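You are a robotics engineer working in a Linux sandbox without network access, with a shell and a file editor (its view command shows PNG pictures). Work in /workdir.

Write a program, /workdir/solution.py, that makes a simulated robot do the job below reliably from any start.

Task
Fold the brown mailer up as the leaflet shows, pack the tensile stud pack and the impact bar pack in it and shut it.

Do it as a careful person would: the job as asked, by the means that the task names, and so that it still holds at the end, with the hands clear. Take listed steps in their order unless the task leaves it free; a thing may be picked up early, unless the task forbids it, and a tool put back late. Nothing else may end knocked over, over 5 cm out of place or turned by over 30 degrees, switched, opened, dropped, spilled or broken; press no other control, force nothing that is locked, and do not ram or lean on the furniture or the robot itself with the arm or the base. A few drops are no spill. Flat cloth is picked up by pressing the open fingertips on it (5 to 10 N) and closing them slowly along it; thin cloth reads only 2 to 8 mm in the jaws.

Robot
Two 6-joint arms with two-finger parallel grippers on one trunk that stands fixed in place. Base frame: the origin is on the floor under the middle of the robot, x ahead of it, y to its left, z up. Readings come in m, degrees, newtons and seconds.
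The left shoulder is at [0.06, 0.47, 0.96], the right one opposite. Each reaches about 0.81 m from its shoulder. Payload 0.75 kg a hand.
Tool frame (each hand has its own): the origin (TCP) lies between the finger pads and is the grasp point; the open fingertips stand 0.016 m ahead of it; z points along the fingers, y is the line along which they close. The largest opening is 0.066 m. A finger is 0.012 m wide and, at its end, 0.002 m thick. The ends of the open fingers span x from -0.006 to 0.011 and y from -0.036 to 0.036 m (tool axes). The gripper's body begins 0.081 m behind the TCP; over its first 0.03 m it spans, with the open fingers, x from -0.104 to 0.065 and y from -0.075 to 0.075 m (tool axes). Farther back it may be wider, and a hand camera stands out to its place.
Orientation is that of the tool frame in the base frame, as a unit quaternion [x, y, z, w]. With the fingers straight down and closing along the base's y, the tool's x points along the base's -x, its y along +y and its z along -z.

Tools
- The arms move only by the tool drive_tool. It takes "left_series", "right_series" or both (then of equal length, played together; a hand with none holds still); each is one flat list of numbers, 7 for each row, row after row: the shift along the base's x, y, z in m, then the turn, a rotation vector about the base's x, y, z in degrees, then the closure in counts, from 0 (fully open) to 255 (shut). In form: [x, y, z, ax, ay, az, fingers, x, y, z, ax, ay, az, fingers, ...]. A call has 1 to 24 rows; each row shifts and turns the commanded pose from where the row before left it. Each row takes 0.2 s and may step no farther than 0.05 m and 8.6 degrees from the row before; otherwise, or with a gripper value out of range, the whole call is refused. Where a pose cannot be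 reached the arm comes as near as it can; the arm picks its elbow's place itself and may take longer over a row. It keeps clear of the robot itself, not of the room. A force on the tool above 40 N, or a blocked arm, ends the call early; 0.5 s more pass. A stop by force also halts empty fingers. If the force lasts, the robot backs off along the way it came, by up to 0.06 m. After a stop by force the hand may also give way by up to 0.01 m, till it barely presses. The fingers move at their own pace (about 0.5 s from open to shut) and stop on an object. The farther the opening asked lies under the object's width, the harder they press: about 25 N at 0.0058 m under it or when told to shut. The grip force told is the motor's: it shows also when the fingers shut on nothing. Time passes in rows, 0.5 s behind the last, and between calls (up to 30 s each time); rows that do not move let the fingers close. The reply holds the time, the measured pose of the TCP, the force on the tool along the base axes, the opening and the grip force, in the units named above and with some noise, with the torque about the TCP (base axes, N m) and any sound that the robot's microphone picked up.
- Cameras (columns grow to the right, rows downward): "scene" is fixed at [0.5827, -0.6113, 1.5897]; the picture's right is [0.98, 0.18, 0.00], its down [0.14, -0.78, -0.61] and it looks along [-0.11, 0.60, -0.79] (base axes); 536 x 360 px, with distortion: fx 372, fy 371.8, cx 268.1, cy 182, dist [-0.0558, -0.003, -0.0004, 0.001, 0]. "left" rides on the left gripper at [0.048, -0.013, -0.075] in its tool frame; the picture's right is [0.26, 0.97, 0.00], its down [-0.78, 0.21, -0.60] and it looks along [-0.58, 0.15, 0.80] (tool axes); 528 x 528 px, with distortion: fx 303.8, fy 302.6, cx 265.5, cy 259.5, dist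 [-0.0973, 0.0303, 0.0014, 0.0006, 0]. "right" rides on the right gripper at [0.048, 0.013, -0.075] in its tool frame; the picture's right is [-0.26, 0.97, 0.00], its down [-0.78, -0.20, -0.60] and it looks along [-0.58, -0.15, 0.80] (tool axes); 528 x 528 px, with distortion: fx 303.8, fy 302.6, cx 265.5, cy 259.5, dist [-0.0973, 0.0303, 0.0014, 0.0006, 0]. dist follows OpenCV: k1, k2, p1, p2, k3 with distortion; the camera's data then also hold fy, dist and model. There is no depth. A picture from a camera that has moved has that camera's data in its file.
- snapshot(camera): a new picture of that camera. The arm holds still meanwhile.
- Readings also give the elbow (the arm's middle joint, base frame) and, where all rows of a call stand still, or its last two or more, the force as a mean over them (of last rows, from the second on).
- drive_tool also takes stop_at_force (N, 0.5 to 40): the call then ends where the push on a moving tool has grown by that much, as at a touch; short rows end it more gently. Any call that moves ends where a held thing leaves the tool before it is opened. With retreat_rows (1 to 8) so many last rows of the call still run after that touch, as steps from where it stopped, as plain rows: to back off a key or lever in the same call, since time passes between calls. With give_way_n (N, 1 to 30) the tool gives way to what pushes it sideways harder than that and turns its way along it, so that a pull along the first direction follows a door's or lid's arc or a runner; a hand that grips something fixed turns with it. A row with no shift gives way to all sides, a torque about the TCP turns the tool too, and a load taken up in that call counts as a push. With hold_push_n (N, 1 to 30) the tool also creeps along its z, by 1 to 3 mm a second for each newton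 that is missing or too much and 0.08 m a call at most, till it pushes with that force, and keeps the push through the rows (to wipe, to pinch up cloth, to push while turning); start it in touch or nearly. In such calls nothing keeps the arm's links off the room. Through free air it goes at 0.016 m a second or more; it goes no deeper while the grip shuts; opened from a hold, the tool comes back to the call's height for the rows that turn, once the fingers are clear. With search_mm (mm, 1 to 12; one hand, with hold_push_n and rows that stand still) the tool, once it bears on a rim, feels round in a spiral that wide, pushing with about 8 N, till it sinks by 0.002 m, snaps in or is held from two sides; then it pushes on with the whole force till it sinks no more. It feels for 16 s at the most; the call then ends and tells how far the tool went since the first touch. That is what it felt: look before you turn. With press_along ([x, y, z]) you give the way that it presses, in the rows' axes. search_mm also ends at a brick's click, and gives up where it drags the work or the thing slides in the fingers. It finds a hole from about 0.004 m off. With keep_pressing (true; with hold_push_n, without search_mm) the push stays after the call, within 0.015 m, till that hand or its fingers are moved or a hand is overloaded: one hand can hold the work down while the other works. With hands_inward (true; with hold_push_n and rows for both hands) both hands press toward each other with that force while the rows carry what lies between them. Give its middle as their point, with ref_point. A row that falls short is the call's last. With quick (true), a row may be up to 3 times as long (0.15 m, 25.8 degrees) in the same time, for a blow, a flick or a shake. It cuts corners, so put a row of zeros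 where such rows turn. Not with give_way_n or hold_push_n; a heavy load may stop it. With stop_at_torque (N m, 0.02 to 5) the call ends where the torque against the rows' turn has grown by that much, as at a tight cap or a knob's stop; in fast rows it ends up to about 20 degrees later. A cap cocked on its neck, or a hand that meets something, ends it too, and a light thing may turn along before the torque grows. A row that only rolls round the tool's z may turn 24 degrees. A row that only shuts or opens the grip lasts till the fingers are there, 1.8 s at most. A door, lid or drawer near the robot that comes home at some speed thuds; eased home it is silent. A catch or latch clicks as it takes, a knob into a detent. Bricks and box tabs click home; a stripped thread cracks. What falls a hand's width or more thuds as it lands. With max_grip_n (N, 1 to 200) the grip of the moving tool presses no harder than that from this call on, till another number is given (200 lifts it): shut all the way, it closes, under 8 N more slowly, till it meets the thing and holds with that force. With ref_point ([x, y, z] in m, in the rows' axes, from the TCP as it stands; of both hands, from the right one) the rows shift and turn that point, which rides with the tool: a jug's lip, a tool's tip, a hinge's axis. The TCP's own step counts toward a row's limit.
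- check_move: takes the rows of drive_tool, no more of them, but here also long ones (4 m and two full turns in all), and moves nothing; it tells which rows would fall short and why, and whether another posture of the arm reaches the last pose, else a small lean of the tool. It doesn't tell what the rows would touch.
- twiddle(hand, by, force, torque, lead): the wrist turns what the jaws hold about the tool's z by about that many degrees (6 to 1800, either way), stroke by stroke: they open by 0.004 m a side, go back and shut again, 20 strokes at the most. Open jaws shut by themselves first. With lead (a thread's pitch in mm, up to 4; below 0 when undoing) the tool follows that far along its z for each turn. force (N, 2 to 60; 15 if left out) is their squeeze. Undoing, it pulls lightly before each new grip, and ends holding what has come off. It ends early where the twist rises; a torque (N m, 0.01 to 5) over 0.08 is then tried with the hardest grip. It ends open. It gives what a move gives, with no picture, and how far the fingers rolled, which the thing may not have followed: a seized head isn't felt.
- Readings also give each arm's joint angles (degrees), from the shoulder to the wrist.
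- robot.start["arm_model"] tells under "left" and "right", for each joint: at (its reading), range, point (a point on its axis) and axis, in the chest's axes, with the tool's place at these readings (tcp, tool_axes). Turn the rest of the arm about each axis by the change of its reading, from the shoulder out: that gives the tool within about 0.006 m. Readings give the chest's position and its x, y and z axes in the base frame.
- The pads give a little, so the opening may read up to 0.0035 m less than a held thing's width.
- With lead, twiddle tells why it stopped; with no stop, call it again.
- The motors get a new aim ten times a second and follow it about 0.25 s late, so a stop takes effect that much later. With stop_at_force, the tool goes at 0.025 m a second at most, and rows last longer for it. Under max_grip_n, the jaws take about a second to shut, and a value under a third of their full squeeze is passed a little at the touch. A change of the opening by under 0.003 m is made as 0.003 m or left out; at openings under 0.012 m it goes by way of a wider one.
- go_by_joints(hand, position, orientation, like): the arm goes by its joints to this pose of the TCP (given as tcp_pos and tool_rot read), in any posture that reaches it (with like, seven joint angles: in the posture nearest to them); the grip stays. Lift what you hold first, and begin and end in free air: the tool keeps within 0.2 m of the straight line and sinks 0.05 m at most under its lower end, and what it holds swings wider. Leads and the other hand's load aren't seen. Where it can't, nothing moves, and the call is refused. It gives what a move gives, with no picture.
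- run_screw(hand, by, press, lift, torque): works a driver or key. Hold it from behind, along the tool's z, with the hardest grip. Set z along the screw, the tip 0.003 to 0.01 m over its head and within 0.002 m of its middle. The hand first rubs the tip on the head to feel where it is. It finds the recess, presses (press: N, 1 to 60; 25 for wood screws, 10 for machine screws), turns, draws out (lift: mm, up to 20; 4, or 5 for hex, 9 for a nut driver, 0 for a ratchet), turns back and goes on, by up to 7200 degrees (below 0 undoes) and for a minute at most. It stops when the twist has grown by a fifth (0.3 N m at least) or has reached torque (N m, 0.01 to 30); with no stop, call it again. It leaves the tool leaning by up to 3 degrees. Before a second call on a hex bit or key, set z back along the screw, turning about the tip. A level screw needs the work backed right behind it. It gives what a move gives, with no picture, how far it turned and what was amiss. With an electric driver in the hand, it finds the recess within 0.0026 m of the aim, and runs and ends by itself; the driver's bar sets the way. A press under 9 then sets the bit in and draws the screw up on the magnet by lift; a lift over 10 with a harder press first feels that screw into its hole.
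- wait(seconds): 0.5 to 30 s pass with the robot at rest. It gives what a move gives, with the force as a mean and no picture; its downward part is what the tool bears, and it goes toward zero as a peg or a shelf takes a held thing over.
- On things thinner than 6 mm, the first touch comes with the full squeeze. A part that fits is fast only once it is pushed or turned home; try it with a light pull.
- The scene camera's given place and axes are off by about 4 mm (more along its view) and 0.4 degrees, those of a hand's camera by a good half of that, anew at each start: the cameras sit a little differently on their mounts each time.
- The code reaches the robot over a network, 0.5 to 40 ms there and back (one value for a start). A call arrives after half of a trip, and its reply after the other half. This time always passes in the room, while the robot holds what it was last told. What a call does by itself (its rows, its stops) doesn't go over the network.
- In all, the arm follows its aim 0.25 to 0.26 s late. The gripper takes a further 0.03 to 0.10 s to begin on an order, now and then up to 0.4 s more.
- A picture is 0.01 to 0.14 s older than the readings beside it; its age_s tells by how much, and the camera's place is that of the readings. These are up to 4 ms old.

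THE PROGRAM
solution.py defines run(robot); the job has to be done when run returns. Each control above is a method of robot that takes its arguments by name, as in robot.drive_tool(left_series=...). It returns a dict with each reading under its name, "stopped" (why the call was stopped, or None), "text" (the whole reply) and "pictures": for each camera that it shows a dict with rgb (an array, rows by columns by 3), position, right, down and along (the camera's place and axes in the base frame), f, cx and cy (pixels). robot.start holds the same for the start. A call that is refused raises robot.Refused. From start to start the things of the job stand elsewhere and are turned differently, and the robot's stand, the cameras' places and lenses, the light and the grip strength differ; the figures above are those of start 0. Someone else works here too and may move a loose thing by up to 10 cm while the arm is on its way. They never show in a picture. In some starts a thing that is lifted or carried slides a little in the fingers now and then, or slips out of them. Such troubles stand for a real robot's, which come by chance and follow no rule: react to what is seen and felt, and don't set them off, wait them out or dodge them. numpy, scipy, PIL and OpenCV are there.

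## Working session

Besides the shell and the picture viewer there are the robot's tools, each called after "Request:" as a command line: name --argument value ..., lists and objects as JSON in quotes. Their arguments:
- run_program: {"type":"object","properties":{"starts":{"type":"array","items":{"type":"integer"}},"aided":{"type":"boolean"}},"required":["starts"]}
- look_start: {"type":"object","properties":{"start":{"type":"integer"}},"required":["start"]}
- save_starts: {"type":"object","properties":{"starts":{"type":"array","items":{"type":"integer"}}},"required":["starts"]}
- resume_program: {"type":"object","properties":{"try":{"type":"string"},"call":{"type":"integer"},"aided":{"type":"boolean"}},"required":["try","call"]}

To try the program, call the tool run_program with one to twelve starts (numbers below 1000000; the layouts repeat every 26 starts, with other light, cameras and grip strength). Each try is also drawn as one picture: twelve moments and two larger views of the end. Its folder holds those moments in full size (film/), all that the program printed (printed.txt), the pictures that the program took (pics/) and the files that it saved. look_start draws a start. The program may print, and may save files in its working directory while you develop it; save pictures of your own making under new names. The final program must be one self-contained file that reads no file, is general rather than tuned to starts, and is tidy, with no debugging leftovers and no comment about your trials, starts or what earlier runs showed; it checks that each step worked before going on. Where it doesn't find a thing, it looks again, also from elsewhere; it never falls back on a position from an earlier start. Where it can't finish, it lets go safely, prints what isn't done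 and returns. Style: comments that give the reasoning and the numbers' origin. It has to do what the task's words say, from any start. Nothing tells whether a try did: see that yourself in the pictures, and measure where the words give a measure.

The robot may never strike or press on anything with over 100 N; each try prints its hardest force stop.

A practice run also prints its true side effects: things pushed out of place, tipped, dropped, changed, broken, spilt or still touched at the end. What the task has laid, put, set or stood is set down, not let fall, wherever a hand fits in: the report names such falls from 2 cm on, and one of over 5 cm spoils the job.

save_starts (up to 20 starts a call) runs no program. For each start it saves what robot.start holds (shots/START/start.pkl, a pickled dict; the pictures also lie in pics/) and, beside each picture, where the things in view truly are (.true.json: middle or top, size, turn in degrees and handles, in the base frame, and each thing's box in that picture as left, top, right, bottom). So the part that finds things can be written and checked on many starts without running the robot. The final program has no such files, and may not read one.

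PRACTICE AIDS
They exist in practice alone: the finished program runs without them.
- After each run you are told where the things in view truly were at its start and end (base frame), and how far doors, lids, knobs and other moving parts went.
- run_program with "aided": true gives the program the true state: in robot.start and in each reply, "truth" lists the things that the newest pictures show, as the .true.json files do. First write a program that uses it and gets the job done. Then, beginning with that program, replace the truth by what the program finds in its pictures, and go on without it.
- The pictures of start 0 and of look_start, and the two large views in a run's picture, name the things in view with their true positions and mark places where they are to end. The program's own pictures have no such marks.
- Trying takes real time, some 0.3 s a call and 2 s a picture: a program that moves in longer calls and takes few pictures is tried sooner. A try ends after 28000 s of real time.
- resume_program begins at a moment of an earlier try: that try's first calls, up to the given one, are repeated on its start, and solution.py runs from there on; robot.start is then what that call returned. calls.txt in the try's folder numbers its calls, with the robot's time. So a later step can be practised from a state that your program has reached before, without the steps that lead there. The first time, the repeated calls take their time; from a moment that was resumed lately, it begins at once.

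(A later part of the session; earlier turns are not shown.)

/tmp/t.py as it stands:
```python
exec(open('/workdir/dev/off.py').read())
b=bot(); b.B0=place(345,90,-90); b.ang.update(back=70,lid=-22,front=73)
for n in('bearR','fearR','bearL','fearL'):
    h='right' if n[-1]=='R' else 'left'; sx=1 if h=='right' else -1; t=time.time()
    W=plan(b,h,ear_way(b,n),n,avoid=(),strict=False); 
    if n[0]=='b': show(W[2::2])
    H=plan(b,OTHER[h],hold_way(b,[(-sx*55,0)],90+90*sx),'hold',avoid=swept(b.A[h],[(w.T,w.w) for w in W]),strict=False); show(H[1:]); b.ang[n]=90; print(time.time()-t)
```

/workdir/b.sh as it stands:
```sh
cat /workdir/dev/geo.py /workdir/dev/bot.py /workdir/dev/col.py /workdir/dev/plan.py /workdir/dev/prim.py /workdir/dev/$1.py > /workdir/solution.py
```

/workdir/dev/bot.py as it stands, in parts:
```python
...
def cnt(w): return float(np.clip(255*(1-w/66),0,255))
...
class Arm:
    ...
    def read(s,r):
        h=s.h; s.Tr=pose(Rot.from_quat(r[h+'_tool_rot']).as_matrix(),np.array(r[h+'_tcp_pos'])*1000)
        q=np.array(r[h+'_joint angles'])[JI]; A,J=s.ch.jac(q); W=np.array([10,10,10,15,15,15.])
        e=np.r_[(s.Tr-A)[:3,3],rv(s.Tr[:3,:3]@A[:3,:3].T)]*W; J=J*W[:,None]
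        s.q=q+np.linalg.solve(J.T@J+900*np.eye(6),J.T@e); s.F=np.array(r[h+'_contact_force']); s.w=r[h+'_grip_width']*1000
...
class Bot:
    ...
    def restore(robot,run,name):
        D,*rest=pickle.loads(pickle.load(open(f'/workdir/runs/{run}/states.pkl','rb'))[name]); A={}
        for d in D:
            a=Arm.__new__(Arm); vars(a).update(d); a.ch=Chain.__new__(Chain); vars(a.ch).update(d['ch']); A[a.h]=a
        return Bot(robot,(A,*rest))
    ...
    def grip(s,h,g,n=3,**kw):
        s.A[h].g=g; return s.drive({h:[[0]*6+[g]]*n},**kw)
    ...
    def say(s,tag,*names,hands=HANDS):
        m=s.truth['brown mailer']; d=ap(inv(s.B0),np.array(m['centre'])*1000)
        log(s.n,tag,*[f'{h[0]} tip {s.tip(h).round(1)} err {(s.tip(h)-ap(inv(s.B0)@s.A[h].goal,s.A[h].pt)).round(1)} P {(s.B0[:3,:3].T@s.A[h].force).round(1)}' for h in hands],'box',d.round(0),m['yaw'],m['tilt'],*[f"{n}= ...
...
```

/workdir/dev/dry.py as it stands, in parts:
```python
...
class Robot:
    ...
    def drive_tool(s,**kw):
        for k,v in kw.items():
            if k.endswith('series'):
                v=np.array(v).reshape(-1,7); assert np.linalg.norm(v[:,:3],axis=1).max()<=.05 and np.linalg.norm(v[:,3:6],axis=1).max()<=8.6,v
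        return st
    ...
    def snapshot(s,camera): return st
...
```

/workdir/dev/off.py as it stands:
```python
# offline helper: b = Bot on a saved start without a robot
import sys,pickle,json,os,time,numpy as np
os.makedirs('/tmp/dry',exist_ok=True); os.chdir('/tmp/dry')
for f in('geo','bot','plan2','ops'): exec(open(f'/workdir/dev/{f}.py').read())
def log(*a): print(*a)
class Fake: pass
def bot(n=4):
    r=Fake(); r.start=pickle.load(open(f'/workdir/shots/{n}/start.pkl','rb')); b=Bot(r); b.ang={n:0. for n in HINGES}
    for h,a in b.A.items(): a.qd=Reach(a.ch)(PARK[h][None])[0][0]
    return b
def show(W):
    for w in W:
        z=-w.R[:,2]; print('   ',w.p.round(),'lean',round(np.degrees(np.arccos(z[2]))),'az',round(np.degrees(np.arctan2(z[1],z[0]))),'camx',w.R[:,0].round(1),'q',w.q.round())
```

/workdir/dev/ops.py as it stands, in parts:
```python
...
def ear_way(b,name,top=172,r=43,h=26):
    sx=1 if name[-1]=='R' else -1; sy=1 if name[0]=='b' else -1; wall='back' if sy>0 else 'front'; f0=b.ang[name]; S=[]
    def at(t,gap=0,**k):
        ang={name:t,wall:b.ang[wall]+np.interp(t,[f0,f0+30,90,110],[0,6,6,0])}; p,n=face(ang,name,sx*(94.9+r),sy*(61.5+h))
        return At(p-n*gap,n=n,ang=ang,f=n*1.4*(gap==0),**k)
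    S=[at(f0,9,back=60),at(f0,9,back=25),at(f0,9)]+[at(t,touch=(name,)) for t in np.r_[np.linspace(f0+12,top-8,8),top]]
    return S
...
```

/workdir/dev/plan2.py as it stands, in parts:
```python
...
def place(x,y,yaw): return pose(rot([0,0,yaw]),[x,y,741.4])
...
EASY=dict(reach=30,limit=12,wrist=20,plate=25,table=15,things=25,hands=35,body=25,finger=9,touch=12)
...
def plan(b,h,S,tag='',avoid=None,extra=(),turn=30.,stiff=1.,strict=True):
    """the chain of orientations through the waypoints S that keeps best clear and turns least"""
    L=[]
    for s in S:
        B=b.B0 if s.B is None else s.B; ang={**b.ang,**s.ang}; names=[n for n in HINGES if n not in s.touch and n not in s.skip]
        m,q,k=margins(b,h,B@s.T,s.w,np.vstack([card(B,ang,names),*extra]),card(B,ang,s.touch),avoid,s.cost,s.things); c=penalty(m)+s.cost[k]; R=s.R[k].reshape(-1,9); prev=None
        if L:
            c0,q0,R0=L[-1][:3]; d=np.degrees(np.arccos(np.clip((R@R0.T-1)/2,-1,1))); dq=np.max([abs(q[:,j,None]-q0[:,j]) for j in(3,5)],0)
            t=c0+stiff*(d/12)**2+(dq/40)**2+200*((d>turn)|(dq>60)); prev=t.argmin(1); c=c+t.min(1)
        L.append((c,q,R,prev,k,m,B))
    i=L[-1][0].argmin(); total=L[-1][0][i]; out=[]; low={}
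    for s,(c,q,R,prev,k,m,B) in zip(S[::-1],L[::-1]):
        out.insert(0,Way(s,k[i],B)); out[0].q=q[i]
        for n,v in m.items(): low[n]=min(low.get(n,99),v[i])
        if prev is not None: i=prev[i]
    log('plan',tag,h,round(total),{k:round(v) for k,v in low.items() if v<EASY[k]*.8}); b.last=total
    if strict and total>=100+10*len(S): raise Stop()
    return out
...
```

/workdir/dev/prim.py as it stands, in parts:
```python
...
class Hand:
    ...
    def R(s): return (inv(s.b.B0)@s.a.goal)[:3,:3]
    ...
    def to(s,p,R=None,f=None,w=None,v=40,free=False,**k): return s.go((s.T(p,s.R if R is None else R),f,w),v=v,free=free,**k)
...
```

View /workdir/start0/pics/000_scene.png

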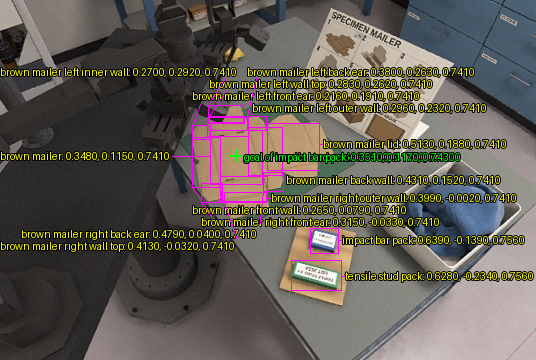

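```bash
cd /workdir && ls runs | tail -30; ls runs/035_start4 runs/035_start4/film; cat dev/e15.py dev/e16.py dev/e17.py dev/e18.py dev/e19.py dev/e21.py dev/e22.py dev/e24.py; cat crop.sh last.sh; python3 /tmp/t.py
```

```text
020_start4
021_start4
022_start4
023_start4
024_start4
025_start4
026_start4
027_start4
028_start4
029_start4
030_start4
031_start4
032_start4
033_start4
034_start4
035_start4
036_start4
037_start4
038_start4
039_start14
039_start22
039_start25
039_start30
039_start9
040_start14
040_start22
040_start30
040_start9
041_start30
042_start4
runs/035_start4:
calls.txt
film
film.png
log.txt
pics
printed.txt
solution.py
states.pkl

runs/035_start4/film:
00_159s.png
01_168s.png
02_187s.png
03_187s.png
04_211s.png
05_216s.png
06_229s.png
07_241s.png
08_255s.png
09_269s.png
10_275s.png
11_279s.png
def run(robot):
    b=Bot.restore(robot,'018_start4','cal'); B=b.B0; H=lambda *a,**k:B@hand(*a,**k)
    N=('back','lid','tuck')
    def say(t,snap=False):
        if snap: b.snap('scene')
        b.say(t,*N,hands=['left'])
    b.go(right=[H((-25,-42,120),(0,-25),-90),H((-25,-42,12),(0,-25),-90)]); b.go(right=H((-25,-42,4),(0,-25),-90),v=30); b.press('right',[0,0,-12])
    x=-35; c=np.array([x,120.6,0]); tA=(9,34,16); tC=(9,-2,16)
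    def P(p,l=8,tp=tA): return H(p,(-15,l),180,tp)
    b.go(left=[P((x,297,100)),P((x,297,10))],g={'left':0}); b.settle('left'); b.snap('scene')
    b.go(left=[(P((x,297,-1.4)),(0,0,-3),None),(P((x,292.6,-1.4)),(0,-4,0),None)],v=15,free=False,hold=1); say('push')
    b.go(left=[(P(arc(c,172,t,EY)-[0,0,1.4]),-arc((0,0,0),4,t,EY),None) for t in(3,10,17,24,30,35)],v=50,free=False); say('lift')
    b.go(left=[(P((x,290,80)),(0,0,0),None),P((x,305,70))],v=80); say('rest'); b.mark('r1')
    b.go(left=[(P((x,305,70),12,tC),None,0),P((x,303,2),12,tC)],v=80); say('behind')
    c=np.array([x,61.5,0]); e=ap(panel_poses(np.eye(4),b.ang)['tuck'],[x,292.6,0]); t0=np.degrees(np.arctan2(e[2],e[1]-61.5)); m=max(e[2]-2,8); log(e,t0,m)
    for ts in((t0,t0+5,20),(30,40,50),(60,70,80,90)):
        W=[]
        for t in ts:
            l=np.interp(t,[15,70],[12,45]); f=110-l; p=arc(c,229,t,EY,off=1.4)-arc((0,0,0),m,min(max(f,t+10),f+40) if t<f else t,EY)
            W.append((P(p,l,tC),-arc((0,0,0),np.interp(t,[30,50],[2.5,0]),t,EY),None))
        b.go(left=W,v=70,free=False); say(f'sweep {ts[-1]}')
    b.go(left=P(arc(c,46,95,EY,off=1.4),45,tC),v=70,free=False); say('slid',True); b.mark('slid')
    for th in(110,130,145,160,172):
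        b.go(left=P(arc(c,46,th,EY,off=1.4),45,tC),v=30,free=False); say(f'fold {th}',th in(130,172))
    b.go(left=[P(arc(c,46,th,EY,off=1.4),45,tC) for th in(150,120,90,65)],v=50,free=False); say('back')
    b.go(left=P((x,180,50),45,tC)); say('end',True); b.mark('back')
def run(robot):
    b=Bot.restore(robot,'025_start4','slid'); B=b.B0; H=lambda *a,**k:B@hand(*a,**k)
    N=('back','lid','tuck')
    def say(t,snap=False):
        if snap: b.snap('scene')
        b.say(t,*N,hands=['left'])
    x=-35; tC=(9,-2,16); c=np.array([x,61.5,0])
    def P(p,l=8,tp=tC): return H(p,(-15,l),180,tp)
    for th in(95,105,115,125,135,145,160,172):
        b.go(left=(P(arc(c,48,th,EY,off=1.4),45,tC),arc((0,0,0),np.interp(th,[95,115],[5,11.5]),th+90,EY),None),v=30,free=False); say(f'fold {th}',th in(145,172))
    b.go(left=[(P(arc(c,48,th,EY,off=1.4),45,tC),arc((0,0,0),5*max(th-90,0)/90,th+90,EY),None) for th in(150,120,90,65)],v=50,free=False); say('back')
    b.go(left=P((x,180,50),45,tC)); say('end',True); b.mark('back')
def main(robot):
    b=Bot.restore(robot,'027_start4','back'); b.B0=b.B(); L,R=Hand(b,'left'),Hand(b,'right')
    R.leave(); R.home(); L.go(L.T((-230,184,90),L.R)); L.home(); L.go(pose(p=[10,-10,-20])@PARK['left']); b.settle('left')
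    L.hold((20,25),180,35,0,20); b.mark('held')
    R.names=('front',); c=np.array([38,-61.5,0]); out=-EY
    R.pry(c,out,58.9,51,3.4,7); b.mark('pried')
    t0=b.ang['front']; e=arc(c,58.9,t0,out); p=np.array([38,e[1]-3,max(e[2]-14,2)]); w=32
    def make(side,flip):
        O=tilted(out,20,side,flip); pt=low_corner(O,[(w/2+.5)*flip])
        return [(R.T(p,O,pt),w)]+[(R.T(arc(c,46,t,out,off=1.4),O,pt),w) for t in(20,35,50,65,80,95,110,120,130,140,148,155)]
    side,flip=R.choose(make,sides(),tag='sweep'); O=tilted(out,20,side,flip); P=make(side,flip)
    R.arrive(p,O,w,low_corner(O,[(w/2+.5)*flip]),back=0); R.say('under')
    W=[(R.T(arc(c,58.9,t,out,off=1.4)-arc((0,0,0),13,max(70,t),out),O),arc((0,0,0),4.3,max(t,80)+90,out),None) for t in(t0+5,35,50,65,80,95,110,120,130,140,148,155)]
    R.trace(W,fmax=14,tag='sweep',snap=(11,))
    R.go(*[(R.T(arc(c,46,t,out,off=1.4),O),arc((0,0,0),4.3*max(t-75,0)/75,t+90,out),None) for t in(130,100,75,60)],v=50,free=False); R.leave((0,-20,70)); R.say('end',True); b.mark('front'); log(b.ang)
def main(robot):
    b=Bot.restore(robot,'018_start4','cal'); b.B0=b.B(); L,R=Hand(b,'left'),Hand(b,'right')
    L.hold((0,0),180,10,66,6,card=()); O=L.R; p=L.aim
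    def drag(W,fz):
        x=np.zeros(3)
        for q,a in W:
            L.go((L.T(q+EZ*(L.p[2]),rot([0,0,a])@O),x*[1,1,0]-EZ*fz,None),v=30,w=15,free=False); x=L.F; L.say(f'drag {q} {a} yaw {rv(b.B0[:3,:3].T@L.a.T[:3,:3]@O.T).round(1)}',True)
    V=lambda x,y:np.array([x,y,0.])
    drag([(V(0,-15),0),(V(0,-30),0),(V(0,-30),0),(V(-15,-30),0),(V(-30,-30),0),(V(-30,-30),-10),(V(-30,-30),-20)],6)
    drag([(V(-30,-15),-20),(V(-30,0),-20),(V(-30,0),-20),(V(-15,0),-20),(V(0,0),-10),(V(0,0),0)],14)
    L.leave(); L.say('end',True)
def main(robot):
    b=Bot.restore(robot,'032_start4','front'); b.B0=b.B(); L,R=Hand(b,'left'),Hand(b,'right')
    R.home(); L.leave(); shift(b,place(345,25,-73),{'left':(-128,0),'right':(128,0)}); b.mark('moved'); R.home()
    L.hold((-55,0),180,30,0,16,card=('back','lid','front','wingL')); b.mark('held')
    R.ear('bearR'); b.mark('e1'); R.ear('fearR'); b.mark('ears'); log(b.ang); R.side('R'); log(b.ang)
def main(robot):
    b=Bot.restore(robot,'032_start4','front'); L,R=Hand(b,'left'),Hand(b,'right')
    R.names=('front','fearL','fearR'); c=np.array([20,-61.5,0]); out=-EY; r=52
    def make(l,side,flip):
        return [(R.T(arc(c,r,t,out,off=1.4),tilted(out,l,side,flip),TIP),0) for t in(70,110,140,175)]
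    o=R.choose(make,[(abs(l-20)*.3+c_,(l,*o)) for c_,o in sides() for l in(15,20,30)],tag='over'); O=tilted(out,*o)
    R.arrive(arc(c,r,72,out,off=2),O,0,low_corner(O,[0]),back=0)
    def P(t,f): return (R.T(arc(c,r,t,out,off=1.4),O),arc((0,0,0),f,t+90,out),None)
    def cycle(F,wait):
        R.go(*[P(t,f) for t,f in((85,1),(100,2),(115,3),(130,4),(140,8))],v=60,free=False)
        for f in F:
            R.go(P(b.ang['front']+4,f),v=30,hold=2,free=False); R.say(f'f={f} read {R.a.F}')
        if wait: b.take(robot.wait(seconds=wait)); R.say('waited',True)
        R.go(*[P(t,f) for t,f in((150,5),(130,3),(100,1),(70,0))],v=60,free=False); R.say('rest',True)
    cycle((14,20),0); cycle((14,20),20); cycle((14,20,25,28),0); b.mark('a'); cycle((14,22,28,31,34),0); b.take(robot.wait(seconds=30)); R.say('later',True)
def main(robot):
    b=Bot.restore(robot,'036_start4','overR'); L,R=Hand(b,'left'),Hand(b,'right'); L.names=('back','bearL','front')
    L.leave((-40,0,90)); I=np.eye(4); Te=panel_poses(I,b.ang)['bearL']; p=ap(Te,[-122,88,0]); n=Te[:3,2]; u=-Te[:3,0]; up=Te[:3,1]
    def Rg(l,flip): return frame(-(np.cos(np.radians(l))*up+np.sin(np.radians(l))*u),n*flip)
    Z=lambda d:b.B0@about((0,61.5,0),(d,0,0))@inv(b.B0); d=89-b.ang['back']
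    o=L.choose(lambda l,flip:[(L.T(p-Rg(l,flip)[:,2]*50,Rg(l,flip),TIP),24),(L.T(p,Rg(l,flip),TIP),24),(Z(d)@L.T(p,Rg(l,flip),TIP),0)],[(abs(l-60)*.2,(l,f)) for l in(45,52,60,70) for f in(1,-1)],('wingL','lid'),'pinch')
    O=Rg(*o); L.arrive(p,O,24,d=-O[:,2]*60,back=0); L.say('round'); b.grip('left',255,4); L.say('pinched'); T=L.a.goal
    L.trace([(Z(d*k)@T,None,0) for k in(.5,1,1)],fmax=4,tag='right',snap=(2,)); b.mark('up')
    R.names=('outerR','topR','innerR','fearR','bearR','front','back'); out=EX; C=np.array([98.3,0,0]); flip=-1; W=[]
    def chain(o,t,i,d,off=0.): return arc(C+arc((0,0,0),59.1,o,out)+arc((0,0,0),6.7,o+t,out),d,o+t+i,out,off=off)
    for i,l in((15,10),(25,8),(32,6),(40,4),(48,2),(55,0),(68,0),(78,0)):
        p=chain(91,86,i,40,1.4); w=(103-p[0])/np.cos(np.radians(l))-2; W.append((R.T(p,tilted(out,l,0,flip),(4.5,-flip*(w/2+2),16)),None,w))
    R.a.pt=TIP; R.trace(W,fmax=8,tag='down',snap=(1,3,5,7),v=20,w=12); b.mark('downR')
    b.grip('right',255,4); R.say('pinch',True); b.mark('pinchR'); b.grip('right',cnt(30),5); R.say('open',True)
def main(robot):
    b=Bot.restore(robot,'040_start30','cal'); L,s=Hand(b,'left'),Hand(b,'right'); s.names=('front',)
    L.hold((22,22),140,30,0,24,card=()); b.mark('held'); out=-EY; r=58.9; flip=-1; fn=3.4
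    for lean,ft,fz,top,v in((8,12,8,9,15),(8,12,1.5,51,45),(8,12,9,51,45),(2,12,9,51,45),(8,17,2,51,45)):
        log('try',lean,ft,fz); R0=tilted(out,lean,-10,flip); e=np.array([38,-120.4,-2.7])
        s.arrive(e+out*5,R0,66,low_corner(R0,[34*flip]),d=(0,0,30),back=6); s.to(e+out*4,f=(0,0,-2),v=15,hold=1); s.say('down')
        s.to(e-out*1.5,f=-out*ft*.6-EZ*1.5,v=15,hold=1); e=s.p; s.to(e,f=-out*ft*.6-EZ*fz,hold=1); s.to(e,f=-out*ft-EZ*fz,hold=1); e=s.p; s.say('push2',True); c=e-out*r
        W=[(s.T(arc(c,r,t,out),R0),-arc((0,0,0),ft*np.interp(t,[25,50],[1,.65]),t,out)+arc((0,0,0),fn*min(1,t/12),t+90,out),None) for t in (np.arange(3,top+1,3.) if top<20 else (4,12,21,30,40,51))]
        if top<20:
            for w in W+W[-2::-1]: s.go(w,v=v,free=False); s.say(f'step read {(b.B0[:3,:3].T@s.a.F).round(1)}')
        else: s.go(*W,v=v,free=False); s.say('up')
        ok=b.ang['front']>30; s.to(s.p+out*8,f=(0,0,0)); s.leave((0,0,30))
        if ok: break
# sh crop.sh x0 y0 x1 y1 scale cols files...  -> view/m.png
python3 - "$@" <<'P'
import sys,cv2
sys.path.insert(0,'/workdir'); from mont import mont
x0,y0,x1,y1=map(int,sys.argv[1:5]); sc=float(sys.argv[5]); ims=[]
for f in sys.argv[7:]:
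    i=cv2.resize(cv2.imread(f)[y0:y1,x0:x1],None,fx=sc,fy=sc,interpolation=cv2.INTER_CUBIC); cv2.putText(i,f.split('/')[-1],(3,14),0,0.45,(0,255,255),1); ims.append(i)
cv2.imwrite('/workdir/view/m.png',mont(ims,int(sys.argv[6])))
P
d=$(ls -d /workdir/runs/* | tail -1); echo $d; cut -c1-${1:-200} $d/log.txt | tail -${2:-80}
plan bearR right 17 {'finger': 1, 'body': 15, 'touch': 9}
    [138.  83.  20.] lean 54 az 11 camx [ 0.6 -0.6 -0.6] q [ 32.  50.  86.  75.  52. -83.]
    [133.  47.  30.] lean 63 az 10 camx [ 0.5 -0.6 -0.7] q [ 33.  48.  96.  91.  55. -99.]
    [108.  28.  35.] lean 63 az 0 camx [ 0.4 -0.5 -0.8] q [  40.   44.  104.  110.   47. -116.]
    [76. 34. 38.] lean 63 az -10 camx [ 0.3 -0.6 -0.7] q [  46.   44.  103.  127.   39. -116.]
    [55. 56. 30.] lean 63 az -20 camx [ 0.2 -0.5 -0.8] q [  50.   47.   99.  145.   32. -134.]
plan hold left 2 {'body': 18}
    [-55.   0.   3.] lean 18 az 180 camx [-0.8  0.5 -0.3] q [  43.   30.  112.   29.   28. -102.]
0.8202157020568848
plan fearR right 125 {'table': 11, 'finger': -2, 'touch': 8}
plan hold left 2 {'body': 18}
    [-55.   0.   3.] lean 18 az 180 camx [-0.8  0.5 -0.3] q [  43.   30.  112.   29.   28. -102.]
0.6432263851165771
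plan bearL left 16 {'finger': 3, 'body': 12, 'touch': 9}
    [-138.   84.   20.] lean 54 az 158 camx [-0.6 -0.6 -0.5] q [ 11.  46.  95.  58.  69. -87.]
    [-133.   48.   30.] lean 54 az 180 camx [-0.4 -0.7 -0.6] q [  12.   35.  121.   84.   53. -104.]
    [-108.   28.   35.] lean 54 az -169 camx [-0.4 -0.6 -0.7] q [  20.   30.  131.  106.   46. -123.]
    [-76.  34.  38.] lean 54 az -169 camx [-0.4 -0.6 -0.7] q [  25.   31.  127.  109.   44. -120.]
    [-55.  55.  30.] lean 54 az -146 camx [-0.2 -0.7 -0.7] q [  36.   31.  129.  152.   36. -143.]
plan hold right 4 {'body': 18}
    [55.  0.  2.] lean 9 az -60 camx [0.3 1.  0.1] q [ 63.  55.  61.  -6.  57. -99.]
0.6185111999511719
plan fearL left 130 {'finger': -4, 'touch': 7}
plan hold right 4 {'body': 18}
    [55.  0.  2.] lean 9 az -60 camx [0.3 1.  0.1] q [ 63.  55.  61.  -6.  57. -99.]
0.6192889213562012
```

```bash
cd /workdir && python3 - <<'E'
import re
s=open('dev/plan2.py').read()
s=s.replace("        for n,v in m.items(): low[n]=min(low.get(n,99),v[i])\n","        out[0].low={n:round(v[i]) for n,v in m.items() if v[i]<EASY[n]*.6}\n        for n,v in m.items(): low[n]=min(low.get(n,99),v[i])\n")
open('dev/plan2.py','w').write(s)
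s=open('dev/off.py').read()
s=s.replace("'q',w.q.round())","'q',w.q.round(),w.low)")
open('dev/off.py','w').write(s)
E
cat > /tmp/t.py <<'E'
exec(open('/workdir/dev/off.py').read())
b=bot(); b.B0=place(345,90,-90); b.ang.update(back=70,lid=-22,front=73)
for n in('bearR','fearR'):
    h='right' if n[-1]=='R' else 'left'; sx=1 if h=='right' else -1; t=time.time()
    W=plan(b,h,ear_way(b,n),n,avoid=(),strict=False); show(W); b.ang[n]=90
E
python3 /tmp/t.py; sh crop.sh 120 60 400 260 2.5 2 runs/038_start4/pics/*scene.png >/dev/null; ls runs/038_start4/pics runs/038_start4/film; cat runs/038_start4/log.txt | cut -c1-260
```

```text
plan bearR right 17 {'finger': 1, 'body': 15, 'touch': 9}
    [186.  93.  55.] lean 54 az 11 camx [ 0.6 -0.6 -0.6] q [ 26.  43.  91.  71.  56. -83.] {}
    [158.  87.  34.] lean 54 az 11 camx [ 0.6 -0.6 -0.6] q [ 30.  47.  88.  73.  53. -83.] {}
    [138.  83.  20.] lean 54 az 11 camx [ 0.6 -0.6 -0.6] q [ 32.  50.  86.  75.  52. -83.] {'finger': 1}
    [138.  65.  26.] lean 63 az 10 camx [ 0.5 -0.6 -0.7] q [ 31.  50.  92.  89.  56. -97.] {}
    [133.  47.  30.] lean 63 az 10 camx [ 0.5 -0.6 -0.7] q [ 33.  48.  96.  91.  55. -99.] {}
    [122.  35.  33.] lean 63 az 0 camx [ 0.4 -0.5 -0.8] q [  37.   44.  105.  108.   48. -117.] {}
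    [108.  28.  35.] lean 63 az 0 camx [ 0.4 -0.5 -0.8] q [  40.   44.  104.  110.   47. -116.] {}
    [92. 28. 37.] lean 63 az 0 camx [ 0.4 -0.5 -0.8] q [  41.   45.  101.  110.   45. -114.] {}
    [76. 34. 38.] lean 63 az -10 camx [ 0.3 -0.6 -0.7] q [  46.   44.  103.  127.   39. -116.] {}
    [63. 42. 35.] lean 63 az -10 camx [ 0.3 -0.6 -0.7] q [  46.   46.   99.  125.   37. -114.] {}
    [55. 56. 30.] lean 63 az -20 camx [ 0.2 -0.5 -0.8] q [  50.   47.   99.  145.   32. -134.] {}
    [53. 61. 28.] lean 63 az -20 camx [ 0.2 -0.5 -0.8] q [  49.   48.   98.  143.   32. -133.] {'finger': 5}
plan fearR right 125 {'table': 11, 'finger': -2, 'touch': 8}
    [191. -84.  48.] lean 63 az 0 camx [ 0.3 -0.7 -0.6] q [  41.   32.  136.  125.   56. -124.] {}
    [160. -84.  32.] lean 63 az 0 camx [ 0.3 -0.7 -0.6] q [  46.   36.  131.  130.   54. -124.] {}
    [138. -84.  20.] lean 63 az 0 camx [ 0.3 -0.7 -0.6] q [  49.   39.  127.  132.   53. -124.] {'finger': -2}
    [138. -65.  26.] lean 63 az 0 camx [ 0.3 -0.7 -0.6] q [  46.   39.  124.  128.   52. -120.] {}
    [134. -48.  29.] lean 63 az 0 camx [ 0.3 -0.7 -0.6] q [  44.   39.  121.  124.   50. -117.] {}
    [123. -34.  32.] lean 54 az 0 camx [ 0.4 -0.7 -0.6] q [  46.   36.  116.  113.   38. -103.] {}
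    [109. -26.  33.] lean 54 az 0 camx [ 0.4 -0.7 -0.6] q [ 47.  37. 112. 110.  36. -99.] {}
    [ 92. -26.  35.] lean 54 az 0 camx [ 0.4 -0.7 -0.6] q [ 48.  38. 109. 109.  35. -96.] {}
    [ 75. -32.  36.] lean 54 az 11 camx [ 0.5 -0.8 -0.4] q [ 47.  42. 100.  91.  41. -75.] {}
    [ 63. -41.  34.] lean 45 az 13 camx [ 0.6 -0.7 -0.4] q [ 51.  41.  95.  73.  35. -53.] {}
    [ 55. -53.  30.] lean 36 az 15 camx [ 0.6 -0.7 -0.3] q [ 55.  42.  90.  51.  35. -29.] {}
    [ 53. -58.  28.] lean 36 az 15 camx [ 0.6 -0.7 -0.3] q [ 56.  42.  90.  52.  35. -29.] {'finger': 4}
runs/038_start4/film:
00_255s.png
01_269s.png
02_274s.png
03_288s.png
04_290s.png
05_292s.png
06_292s.png
07_294s.png
08_296s.png
09_299s.png
10_300s.png
11_300s.png

runs/038_start4/pics:
236_scene.json
236_scene.png
246_scene.json
246_scene.png
249_scene.json
249_scene.png
252_scene.json
252_scene.png
255_scene.json
255_scene.png
258_scene.json
258_scene.png
260_scene.json
260_scene.png
262_scene.json
262_scene.png
choose pinch left (52, -1) {'table': 22, 'card': 20}
199 round w=24 l tip [-122.1   75.9   22. ] err [-0.8 -0.5 -0.7] P [-0.3 -0.2  0.7] box [-2.  2. -1.] -68.0 0 back=69.8 bearL=-12.5? front=77.8
200 pinched w=2 l tip [-121.6   76.6   21.9] err [-0.3  0.1 -0.8] P [-0.1 -0.1  0.7] box [-2.  3. -1.] -69.0 0 back=69.7 bearL=-12.5? front=77.8
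201 right0 w=3 l tip [-123.8   73.8   24.3] err [-2.4  1.5 -0.6] P [ 3.1  0.2 -0.2] box [-4.  1.  1.] -68.0 1 back=70.2 bearL=-12.5? front=77.8
202 right1 w=5 l tip [-122.6   72.    29.1] err [-1.2  4.1  2.7] P [12.2  2.3 -6.6] box [-3.  2.  2.] -69.0 2 back=71.0 bearL=-12.5? front=78.3
204 right2 w=5 l tip [-122.4   72.1   28.8] err [-1.1  4.3  2.4] P [ 9.6  1.5 -5.3] box [-3.  2.  2.] -69.0 2 back=71.5 bearL=-12.5? front=79.1
MARK up call 204
205 down0 w=50 r tip [74.7 -1.8 49.9] err [-3.4 -1.8  2.1] P [ 3.8 -4.4  4.3] box [-2.  3.  1.] -69.0 1 outerR=90.5 topR=40.6 innerR=65.4 fearR=92.1 bearR=91.9 front=79.5 back=86.0
207 down1 w=50 r tip [79.4 -1.9 46.8] err [ 0.4 -1.9  4.7] P [ 4.  -5.1  1.9] box [-2.  3.  1.] -69.0 1 outerR=87.7 topR=44.2 innerR=70.3 fearR=89.0 bearR=89.3 front=79.5 back=86.4
208 down2 w=46 r tip [82.8 -2.4 41.6] err [ 2.8 -2.4  3. ] P [ 4.5 -6.6  2.9] box [-1.  3.  1.] -69.0 1 outerR=85.6 topR=45.8 innerR=80.0 fearR=88.5 bearR=89.0 front=79.5 back=86.4
210 down3 w=43 r tip [83.4 -4.2 37.2] err [ 2.  -4.2  2.4] P [ 4.9 -7.2  3.4] box [-1.  1.  1.] -69.0 1 outerR=86.8 topR=45.2 innerR=87.5 fearR=88.8 bearR=89.2 front=79.7 back=86.5
211 down4 w=39 r tip [83.6 -6.3 33.3] err [ 0.5 -6.3  1.9] P [ 5.7 -7.5  6.2] box [-1.  1.  1.] -68.0 1 outerR=87.7 topR=43.9 innerR=95.0 fearR=89.0 bearR=89.3 front=79.8 back=86.5
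213 down5 w=37 r tip [84.7 -5.9 32. ] err [-0.2 -5.9  3.2] P [ 6.4 -7.8  8.8] box [-1.  1.  1.] -68.0 1 outerR=88.2 topR=43.5 innerR=99.3 fearR=89.1 bearR=89.3 front=79.8 back=86.5
214 down6 w=29 r tip [86.8 -3.6 29. ] err [-1.9 -3.6  5.2] P [ 5.9 -6.5  6.6] box [0. 3. 1.] -67.0 1 outerR=89.1 topR=43.1 innerR=107.9 fearR=89.3 bearR=89.5 front=79.8 back=86.7
216 down7 w=23 r tip [89.3 -3.5 27.4] err [-2.7 -3.5  6.2] P [ 6.8 -7.2  6.6] box [1. 2. 1.] -67.0 1 outerR=89.5 topR=43.7 innerR=113.5 fearR=89.4 bearR=89.5 front=80.1 back=87.2
MARK downR call 216
218 pinch w=8 r tip [95.2 -3.3 27.3] err [ 3.2 -3.3  6.1] P [ 5.  -6.6  6.6] box [1. 3. 1.] -67.0 1 outerR=90.5 topR=55.1 innerR=123.3 fearR=90.0 bearR=90.0 front=81.2 back=87.4
MARK pinchR call 218
220 open w=31 r tip [94.7 -1.8 27.5] err [ 2.7 -1.8  6.3] P [ 6.3 -8.9  8.3] box [1. 4. 1.] -67.0 1 outerR=89.6 topR=43.3 innerR=115.3 fearR=89.5 bearR=89.5 front=81.5 back=87.4
```

```bash
cd /workdir && sh crop.sh 150 90 350 240 3 2 runs/038_start4/pics/236_scene.png runs/038_start4/pics/252_scene.png runs/038_start4/pics/260_scene.png runs/038_start4/pics/262_scene.png
```

```text
(no output)
```

View /workdir/view/m.png

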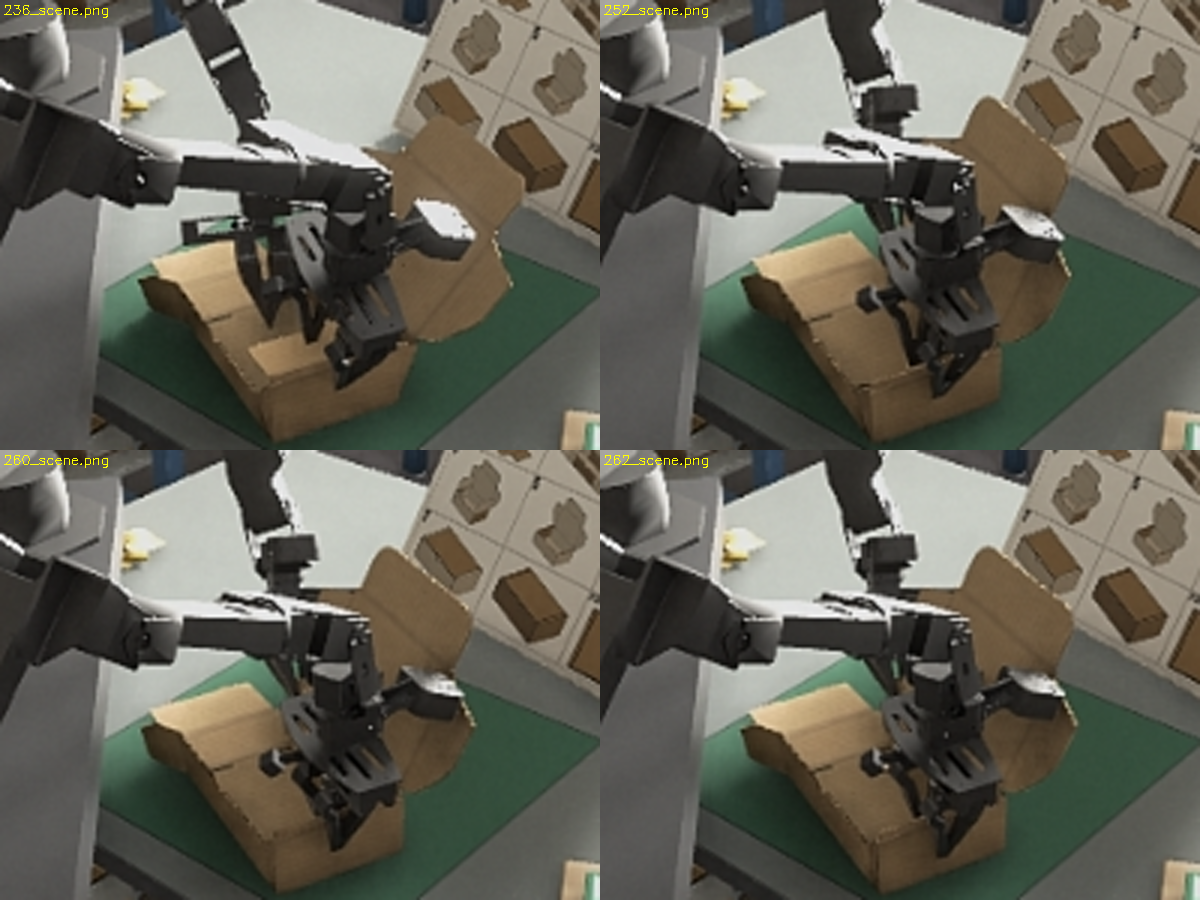

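```bash
cd /workdir && cat > dev/e26.py <<'E'
def main(robot):
    b=Bot.restore(robot,'038_start4','pinchR'); L,R=Hand(b,'left'),Hand(b,'right')
    R.names=('outerR','topR','innerR','fearR','bearR','front','back')
    p=R.p; R.to(p,f=(0,0,0),hold=1); R.say('relax',True)
    for w,f in((0,10),(0,20),(5,20),(7,20),(7,26)):
        R.to(R.p-[0,0,1],f=(0,0,-f),w=w,hold=4); R.say(f'push {w} {f} grip {b.last_grip if 0 else ""}',True)
    R.to(R.p,f=(0,0,0),hold=1); b.grip('right',cnt(30),5); R.say('open',True)
E
sh b.sh e26
```

```text
(no output)
```

Request:
resume_program --try "038_start4" --call 218 --aided true

```text
start 4: the program ran to its end; ended at 310 s after 15 calls; force stops 0; side effects: sp mailer left back ear is still touched; sp mailer right inner is still touched; picture: runs/043_start4/film.png
truly, at the start (base frame, m): brown mailer middle [0.371, 0.027, 0.741], turned -53.0 degrees; tensile stud pack middle [0.647, -0.148, 0.756], turned -17.0 degrees; brown mailer inside top [0.375, 0.029, 0.743], turned -53.0 degrees; impact bar pack middle [0.62, -0.24, 0.756], turned -17.0 degrees; brown mailer left outer wall middle [0.294, 0.129, 0.741], turned to 0.0 degrees (shut 90.0, open 0.0); brown mailer left wall top middle [0.274, 0.155, 0.741], turned to 0.0 degrees (shut 90.0, open 0.0); brown mailer left front ear middle [0.226, 0.07, 0.741], turned to -0.0 degrees (shut 90.0, open 0.0); brown mailer left inner wall middle [0.255, 0.181, 0.741], turned to 0.0 degrees (shut 90.0, open 0.0); brown mailer left back ear middle [0.369, 0.179, 0.741], turned to 0.0 degrees (shut 90.0, open 0.0); brown mailer front wall middle [0.299, -0.028, 0.741], turned to 0.0 degrees (shut 90.0, open 0.0); brown mailer back wall middle [0.444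, 0.082, 0.741], turned to -0.0 degrees (shut 90.0, open 0.0); brown mailer left lid wing middle [0.451, 0.223, 0.741], turned to 0.0 degrees (shut 90.0, open 0.0); brown mailer lid middle [0.515, 0.136, 0.741], turned to -0.0 degrees (shut 90.0, open 0.0); brown mailer right outer wall middle [0.449, -0.075, 0.741], turned to 0.0 degrees (shut 90.0, open 0.0); brown mailer right front ear middle [0.374, -0.125, 0.741], turned to -0.0 degrees (shut 90.0, open 0.0); brown mailer right back ear middle [0.517, -0.016, 0.741], turned to 0.0 degrees (shut 90.0, open 0.0)
truly, at the end (base frame, m): brown mailer middle [0.35, 0.025, 0.743], turned -68.0 degrees; tensile stud pack middle [0.647, -0.148, 0.756], turned -17.0 degrees; brown mailer inside top [0.354, 0.026, 0.745], turned -68.0 degrees; impact bar pack middle [0.62, -0.24, 0.756], turned -17.0 degrees; brown mailer right outer wall middle [0.387, -0.067, 0.771], turned to 89.6 degrees (shut 90.0, open 0.0); brown mailer right inner wall middle [0.382, -0.056, 0.777], turned to 113.8 degrees (shut 90.0, open 0.0); brown mailer right front ear middle [0.35, -0.078, 0.773], turned to 89.5 degrees (shut 90.0, open 0.0); brown mailer right wall top middle [0.386, -0.065, 0.803], turned to 52.9 degrees (shut 90.0, open 0.0); brown mailer right back ear middle [0.418, -0.051, 0.771], turned to 89.5 degrees (shut 90.0, open 0.0); brown mailer left lid wing middle [0.397, 0.159, 0.857], turned to -0.1 degrees (shut 90.0, open 0.0); brown mailer left outer wall middle [0.303, 0.144, 0.745], turned to 0.2 degrees (shut 90.0, open 0.0); brown mailer left wall top middle [0.291, 0.174, 0.745], turned to 0.1 degrees (shut 90.0, open 0.0); brown mailer left inner wall middle [0.279, 0.204, 0.746], turned to -0.0 degrees (shut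 90.0, open 0.0); brown mailer front wall middle [0.29, 0.0, 0.772], turned to 82.5 degrees (shut 90.0, open 0.0); brown mailer back wall middle [0.409, 0.048, 0.773], turned to 87.5 degrees (shut 90.0, open 0.0); brown mailer right lid wing middle [0.478, -0.043, 0.854], turned to 0.3 degrees (shut 90.0, open 0.0)
truly, parts that move: brown mailer left outer wall turns from 90 (shut) to 0 (open) degrees: 0 at the start, 0 to 0.2 on the way, 0.2 at the end; brown mailer left wall top turns from 90 (shut) to 0 (open) degrees: 0 at the start, 0 to 0.1 on the way, 0.1 at the end; brown mailer left front ear turns from 90 (shut) to 0 (open) degrees: -0 at the start, -24.4 to -0 on the way, -24.4 at the end; brown mailer left inner wall turns from 90 (shut) to 0 (open) degrees: 0 at the start, 0 to 0 on the way, -0 at the end; brown mailer left back ear turns from 90 (shut) to 0 (open) degrees: 0 at the start, 0 to 0 on the way, 0 at the end; brown mailer front wall turns from 90 (shut) to 0 (open) degrees: 0 at the start, 0 to 82.5 on the way, 82.5 at the end; brown mailer back wall turns from 90 (shut) to 0 (open) degrees: -0 at the start, -0 to 87.5 on the way, 87.5 at the end; brown mailer left lid wing turns from 90 (shut) to 0 (open) degrees: 0 at the start, -0.1 to 0 on the way, -0.1 at the end
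```

```bash
cd /workdir && sh last.sh 260
```

```text
/workdir/runs/043_start4
220 relax w=8 r tip [94.6 -5.1 27.5] err [-0.5 -1.9  0.3] P [ 5.  -8.  10.2] box [-0.  2.  1.] -68.0 1 outerR=90.5 topR=56.9 innerR=122.3 fearR=90.0 bearR=89.9 front=81.7 back=87.4
222 push 0 10 grip  w=8 r tip [94.5 -6.6 26.8] err [-0.1 -1.5  0.3] P [ 5.8 -9.5  1.9] box [0. 0. 1.] -68.0 1 outerR=90.5 topR=58.3 innerR=121.1 fearR=90.0 bearR=89.9 front=82.1 back=87.4
224 push 0 20 grip  w=8 r tip [94.4 -6.6 26.3] err [-0.1  0.1  0.5] P [  6.2 -10.4  -7.8] box [0. 0. 1.] -68.0 1 outerR=90.4 topR=59.0 innerR=120.5 fearR=90.0 bearR=89.9 front=82.2 back=87.4
226 push 5 20 grip  w=8 r tip [94.4 -6.6 26.2] err [-0.  -0.1  0.9] P [  6.1 -10.2  -8.2] box [0. 0. 1.] -68.0 1 outerR=90.4 topR=60.1 innerR=119.5 fearR=90.0 bearR=90.0 front=82.3 back=87.4
228 push 7 20 grip  w=9 r tip [94.5 -9.6 19.2] err [ 0.1 -2.9 -6. ] P [  6.3 -10.   -3.3] box [0. 0. 1.] -68.0 1 outerR=90.4 topR=60.6 innerR=119.0 fearR=90.0 bearR=90.0 front=82.4 back=87.4
230 push 7 26 grip  w=9 r tip [ 94.4 -15.4   6.2] err [ -0.1  -5.8 -12. ] P [  7.3 -10.6  -3.4] box [-0. -1.  1.] -68.0 1 outerR=90.4 topR=60.7 innerR=118.9 fearR=90.0 bearR=90.0 front=82.5 back=87.5
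233 open w=30 r tip [ 92.9 -18.8   4. ] err [-1.5 -3.4 -2.2] P [ 5.6 -7.5 12.5] box [-0. -1.  1.] -68.0 1 outerR=89.6 topR=52.9 innerR=113.8 fearR=89.5 bearR=89.5 front=82.5 back=87.5
```

```bash
cd /workdir && for d in 033 034 036 037; do echo == $d; grep -c . runs/${d}_start4/log.txt; done; grep -l "f=34" runs/*/log.txt; cut -c1-210 $(grep -l "f=34" runs/*/log.txt | tail -1) | sed 's/tip.*P/P/' | tail -28
```

```text
== 033
48
== 034
16
== 036
24
== 037
21
runs/037_start4/log.txt
choose over right (20, -40, 1) {'hands': 1}
109 f=14 read [ 6.7  6.9 -5.7] w=0 r P [1.7 0.  0.2] box [ 0. 15. -0.] -51.0 0 front=121.4 fearL=-24.4 fearR=-24.4
110 f=20 read [-7.5 -7.6  5.3] w=0 r P [ 3.8 -5.   3.7] box [ 3.  7. -0.] -51.0 0 front=134.8 fearL=-24.4 fearR=-24.4
112 rest w=0 r P [ 1.4 -3.6 -0.6] box [ 1.  4. -0.] -51.0 0 front=134.2 fearL=-24.6 fearR=-24.7
114 f=14 read [ 6.9  6.9 -3.2] w=0 r P [ 0.5  1.7 -5.4] box [ 1. 16. -0.] -49.0 0 front=131.7 fearL=-24.6 fearR=-24.6
115 f=20 read [-1.4  1.9  0.2] w=0 r P [ 0.2  5.3 -7.3] box [ 2. 12. -0.] -49.0 0 front=135.8 fearL=-24.5 fearR=-24.6
117 waited w=0 r P [-0.1  5.7 -7. ] box [ 2. 11. -0.] -48.0 0 front=137.1 fearL=-24.5 fearR=-24.6
119 rest w=0 r P [-1.5  3.  -3.4] box [ 2.  9. -0.] -49.0 0 front=135.2 fearL=-24.6 fearR=-24.7
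121 f=14 read [ 6.1  6.9 -3.3] w=0 r P [ 1.1 -0.  -1.9] box [ 1. 16. -0.] -48.0 0 front=129.7 fearL=-24.6 fearR=-24.6
122 f=20 read [-11.7 -11.1   8.5] w=0 r P [ 1.7  3.3 -3.2] box [ 1. 16. -0.] -47.0 0 front=130.2 fearL=-24.6 fearR=-24.6
123 f=25 read [-12.6 -12.3  12.7] w=0 r P [ 1.7  7.  -6.3] box [ 1. 16. -0.] -47.0 0 front=130.4 fearL=-24.6 fearR=-24.6
124 f=28 read [-13.9 -13.1  13.7] w=0 r P [ 1.8  8.8 -8.4] box [ 1. 16. -0.] -47.0 0 front=130.6 fearL=-24.6 fearR=-24.6
126 rest w=0 r P [ 1.1 -2.5 -2.5] box [ 1. 14. -0.] -47.0 0 front=80.8 fearL=-24.5 fearR=-24.6
MARK a call 126
128 f=14 read [ 5.8  6.6 -4.3] w=0 r P [ 1.   2.  -0.9] box [-2. 11. -0.] -46.0 0 front=118.9 fearL=-24.5 fearR=-24.5
129 f=22 read [-10.9  -6.9   6.7] w=0 r P [ 0.6  3.8 -3.9] box [-3.  5. -0.] -45.0 0 front=130.1 fearL=-24.4 fearR=-24.5
130 f=28 read [-9.  -6.4  7. ] w=0 r P [ 0.   3.3 -7.1] box [-2.  0. -0.] -44.0 0 front=145.7 fearL=-29.1 fearR=-29.1
131 f=31 read [-8.  -6.3 17.9] w=0 r P [ -1.8   6.1 -15.6] box [-2.  0. -0.] -44.0 0 front=156.4 fearL=-62.9 fearR=-57.5
132 f=34 read [-7.1 -8.7 29.3] w=0 r P [ -4.2   9.2 -24.9] box [-2.  0. -0.] -44.0 0 front=161.9 fearL=-78.9 fearR=-78.9
134 rest w=0 r P [ 1.  -1.2 -0.3] box [-3. -0. -0.] -44.0 0 front=135.8 fearL=-38.8 fearR=-39.3
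136 later w=0 r P [ 1.2 -1.  -0.6] box [-3. -0. -0.] -44.0 0 front=135.8 fearL=-38.8 fearR=-39.3
```

```bash
cd /workdir && ls runs/037_start4/pics | grep png; sh crop.sh 150 90 350 240 3 2 $(ls runs/037_start4/pics/*.png | sed -n '1p;4p;5p;6p')
```

```text
133_scene.png
143_scene.png
149_scene.png
151_scene.png
158_scene.png
167_scene.png
170_scene.png
```

View /workdir/view/m.png

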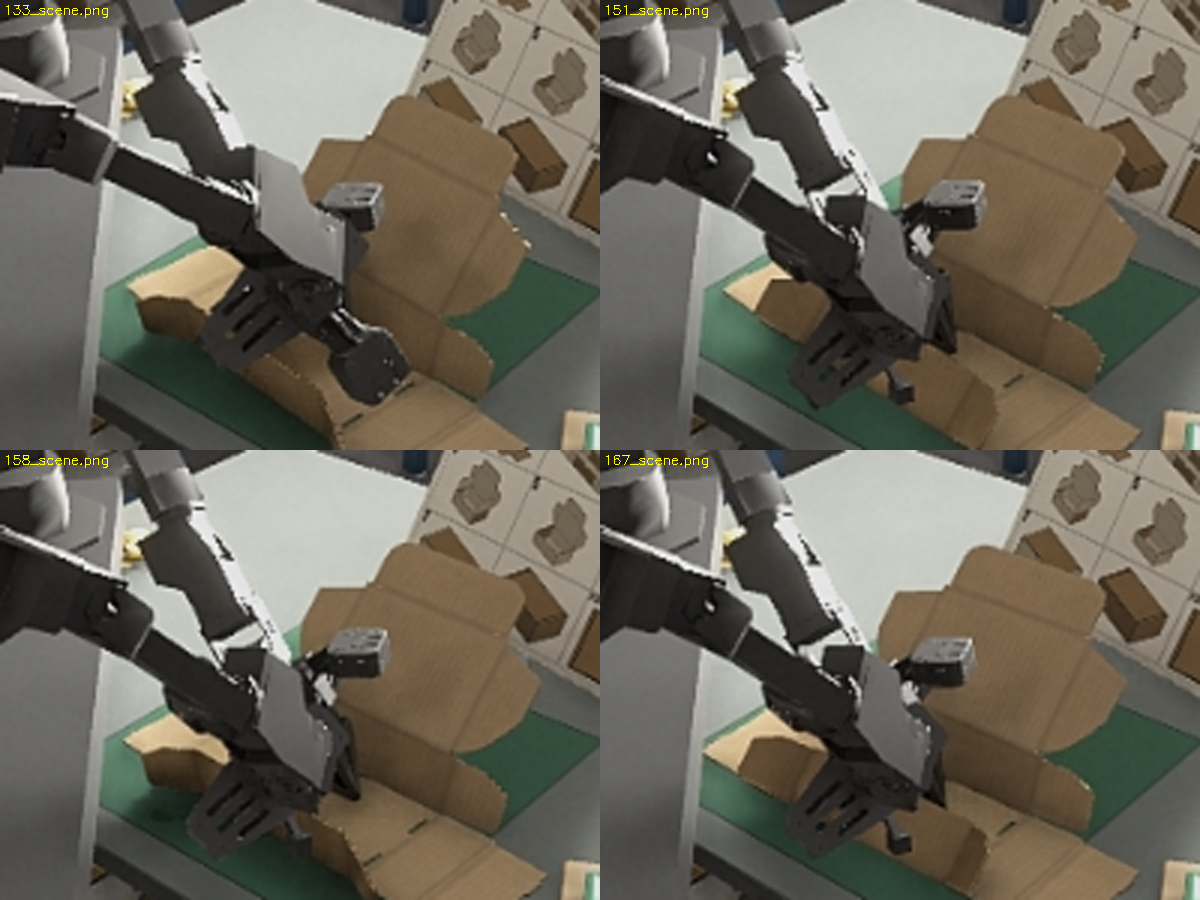

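```bash
cd /workdir && tail -4 runs/037_start4/calls.txt | cut -c1-150; cat > solution.py <<'E'
def run(robot):
    def show(t):
        r=robot.snapshot(camera='scene'); print(t,[(x['name'][13:],x['now']) for x in r['truth'] if 'front' in x['name']])
    show('before')
    robot.drive_tool(right_series=[0,0,.02,0,0,0,255]*4); show('right up')
    robot.drive_tool(left_series=[0.002,0.002,.01,0,0,0,255]*8); show('left up')
E
```

```text
133 225.0 s drive_tool
134 225.0 s snapshot
135 255.5 s wait
136 255.6 s snapshot
```

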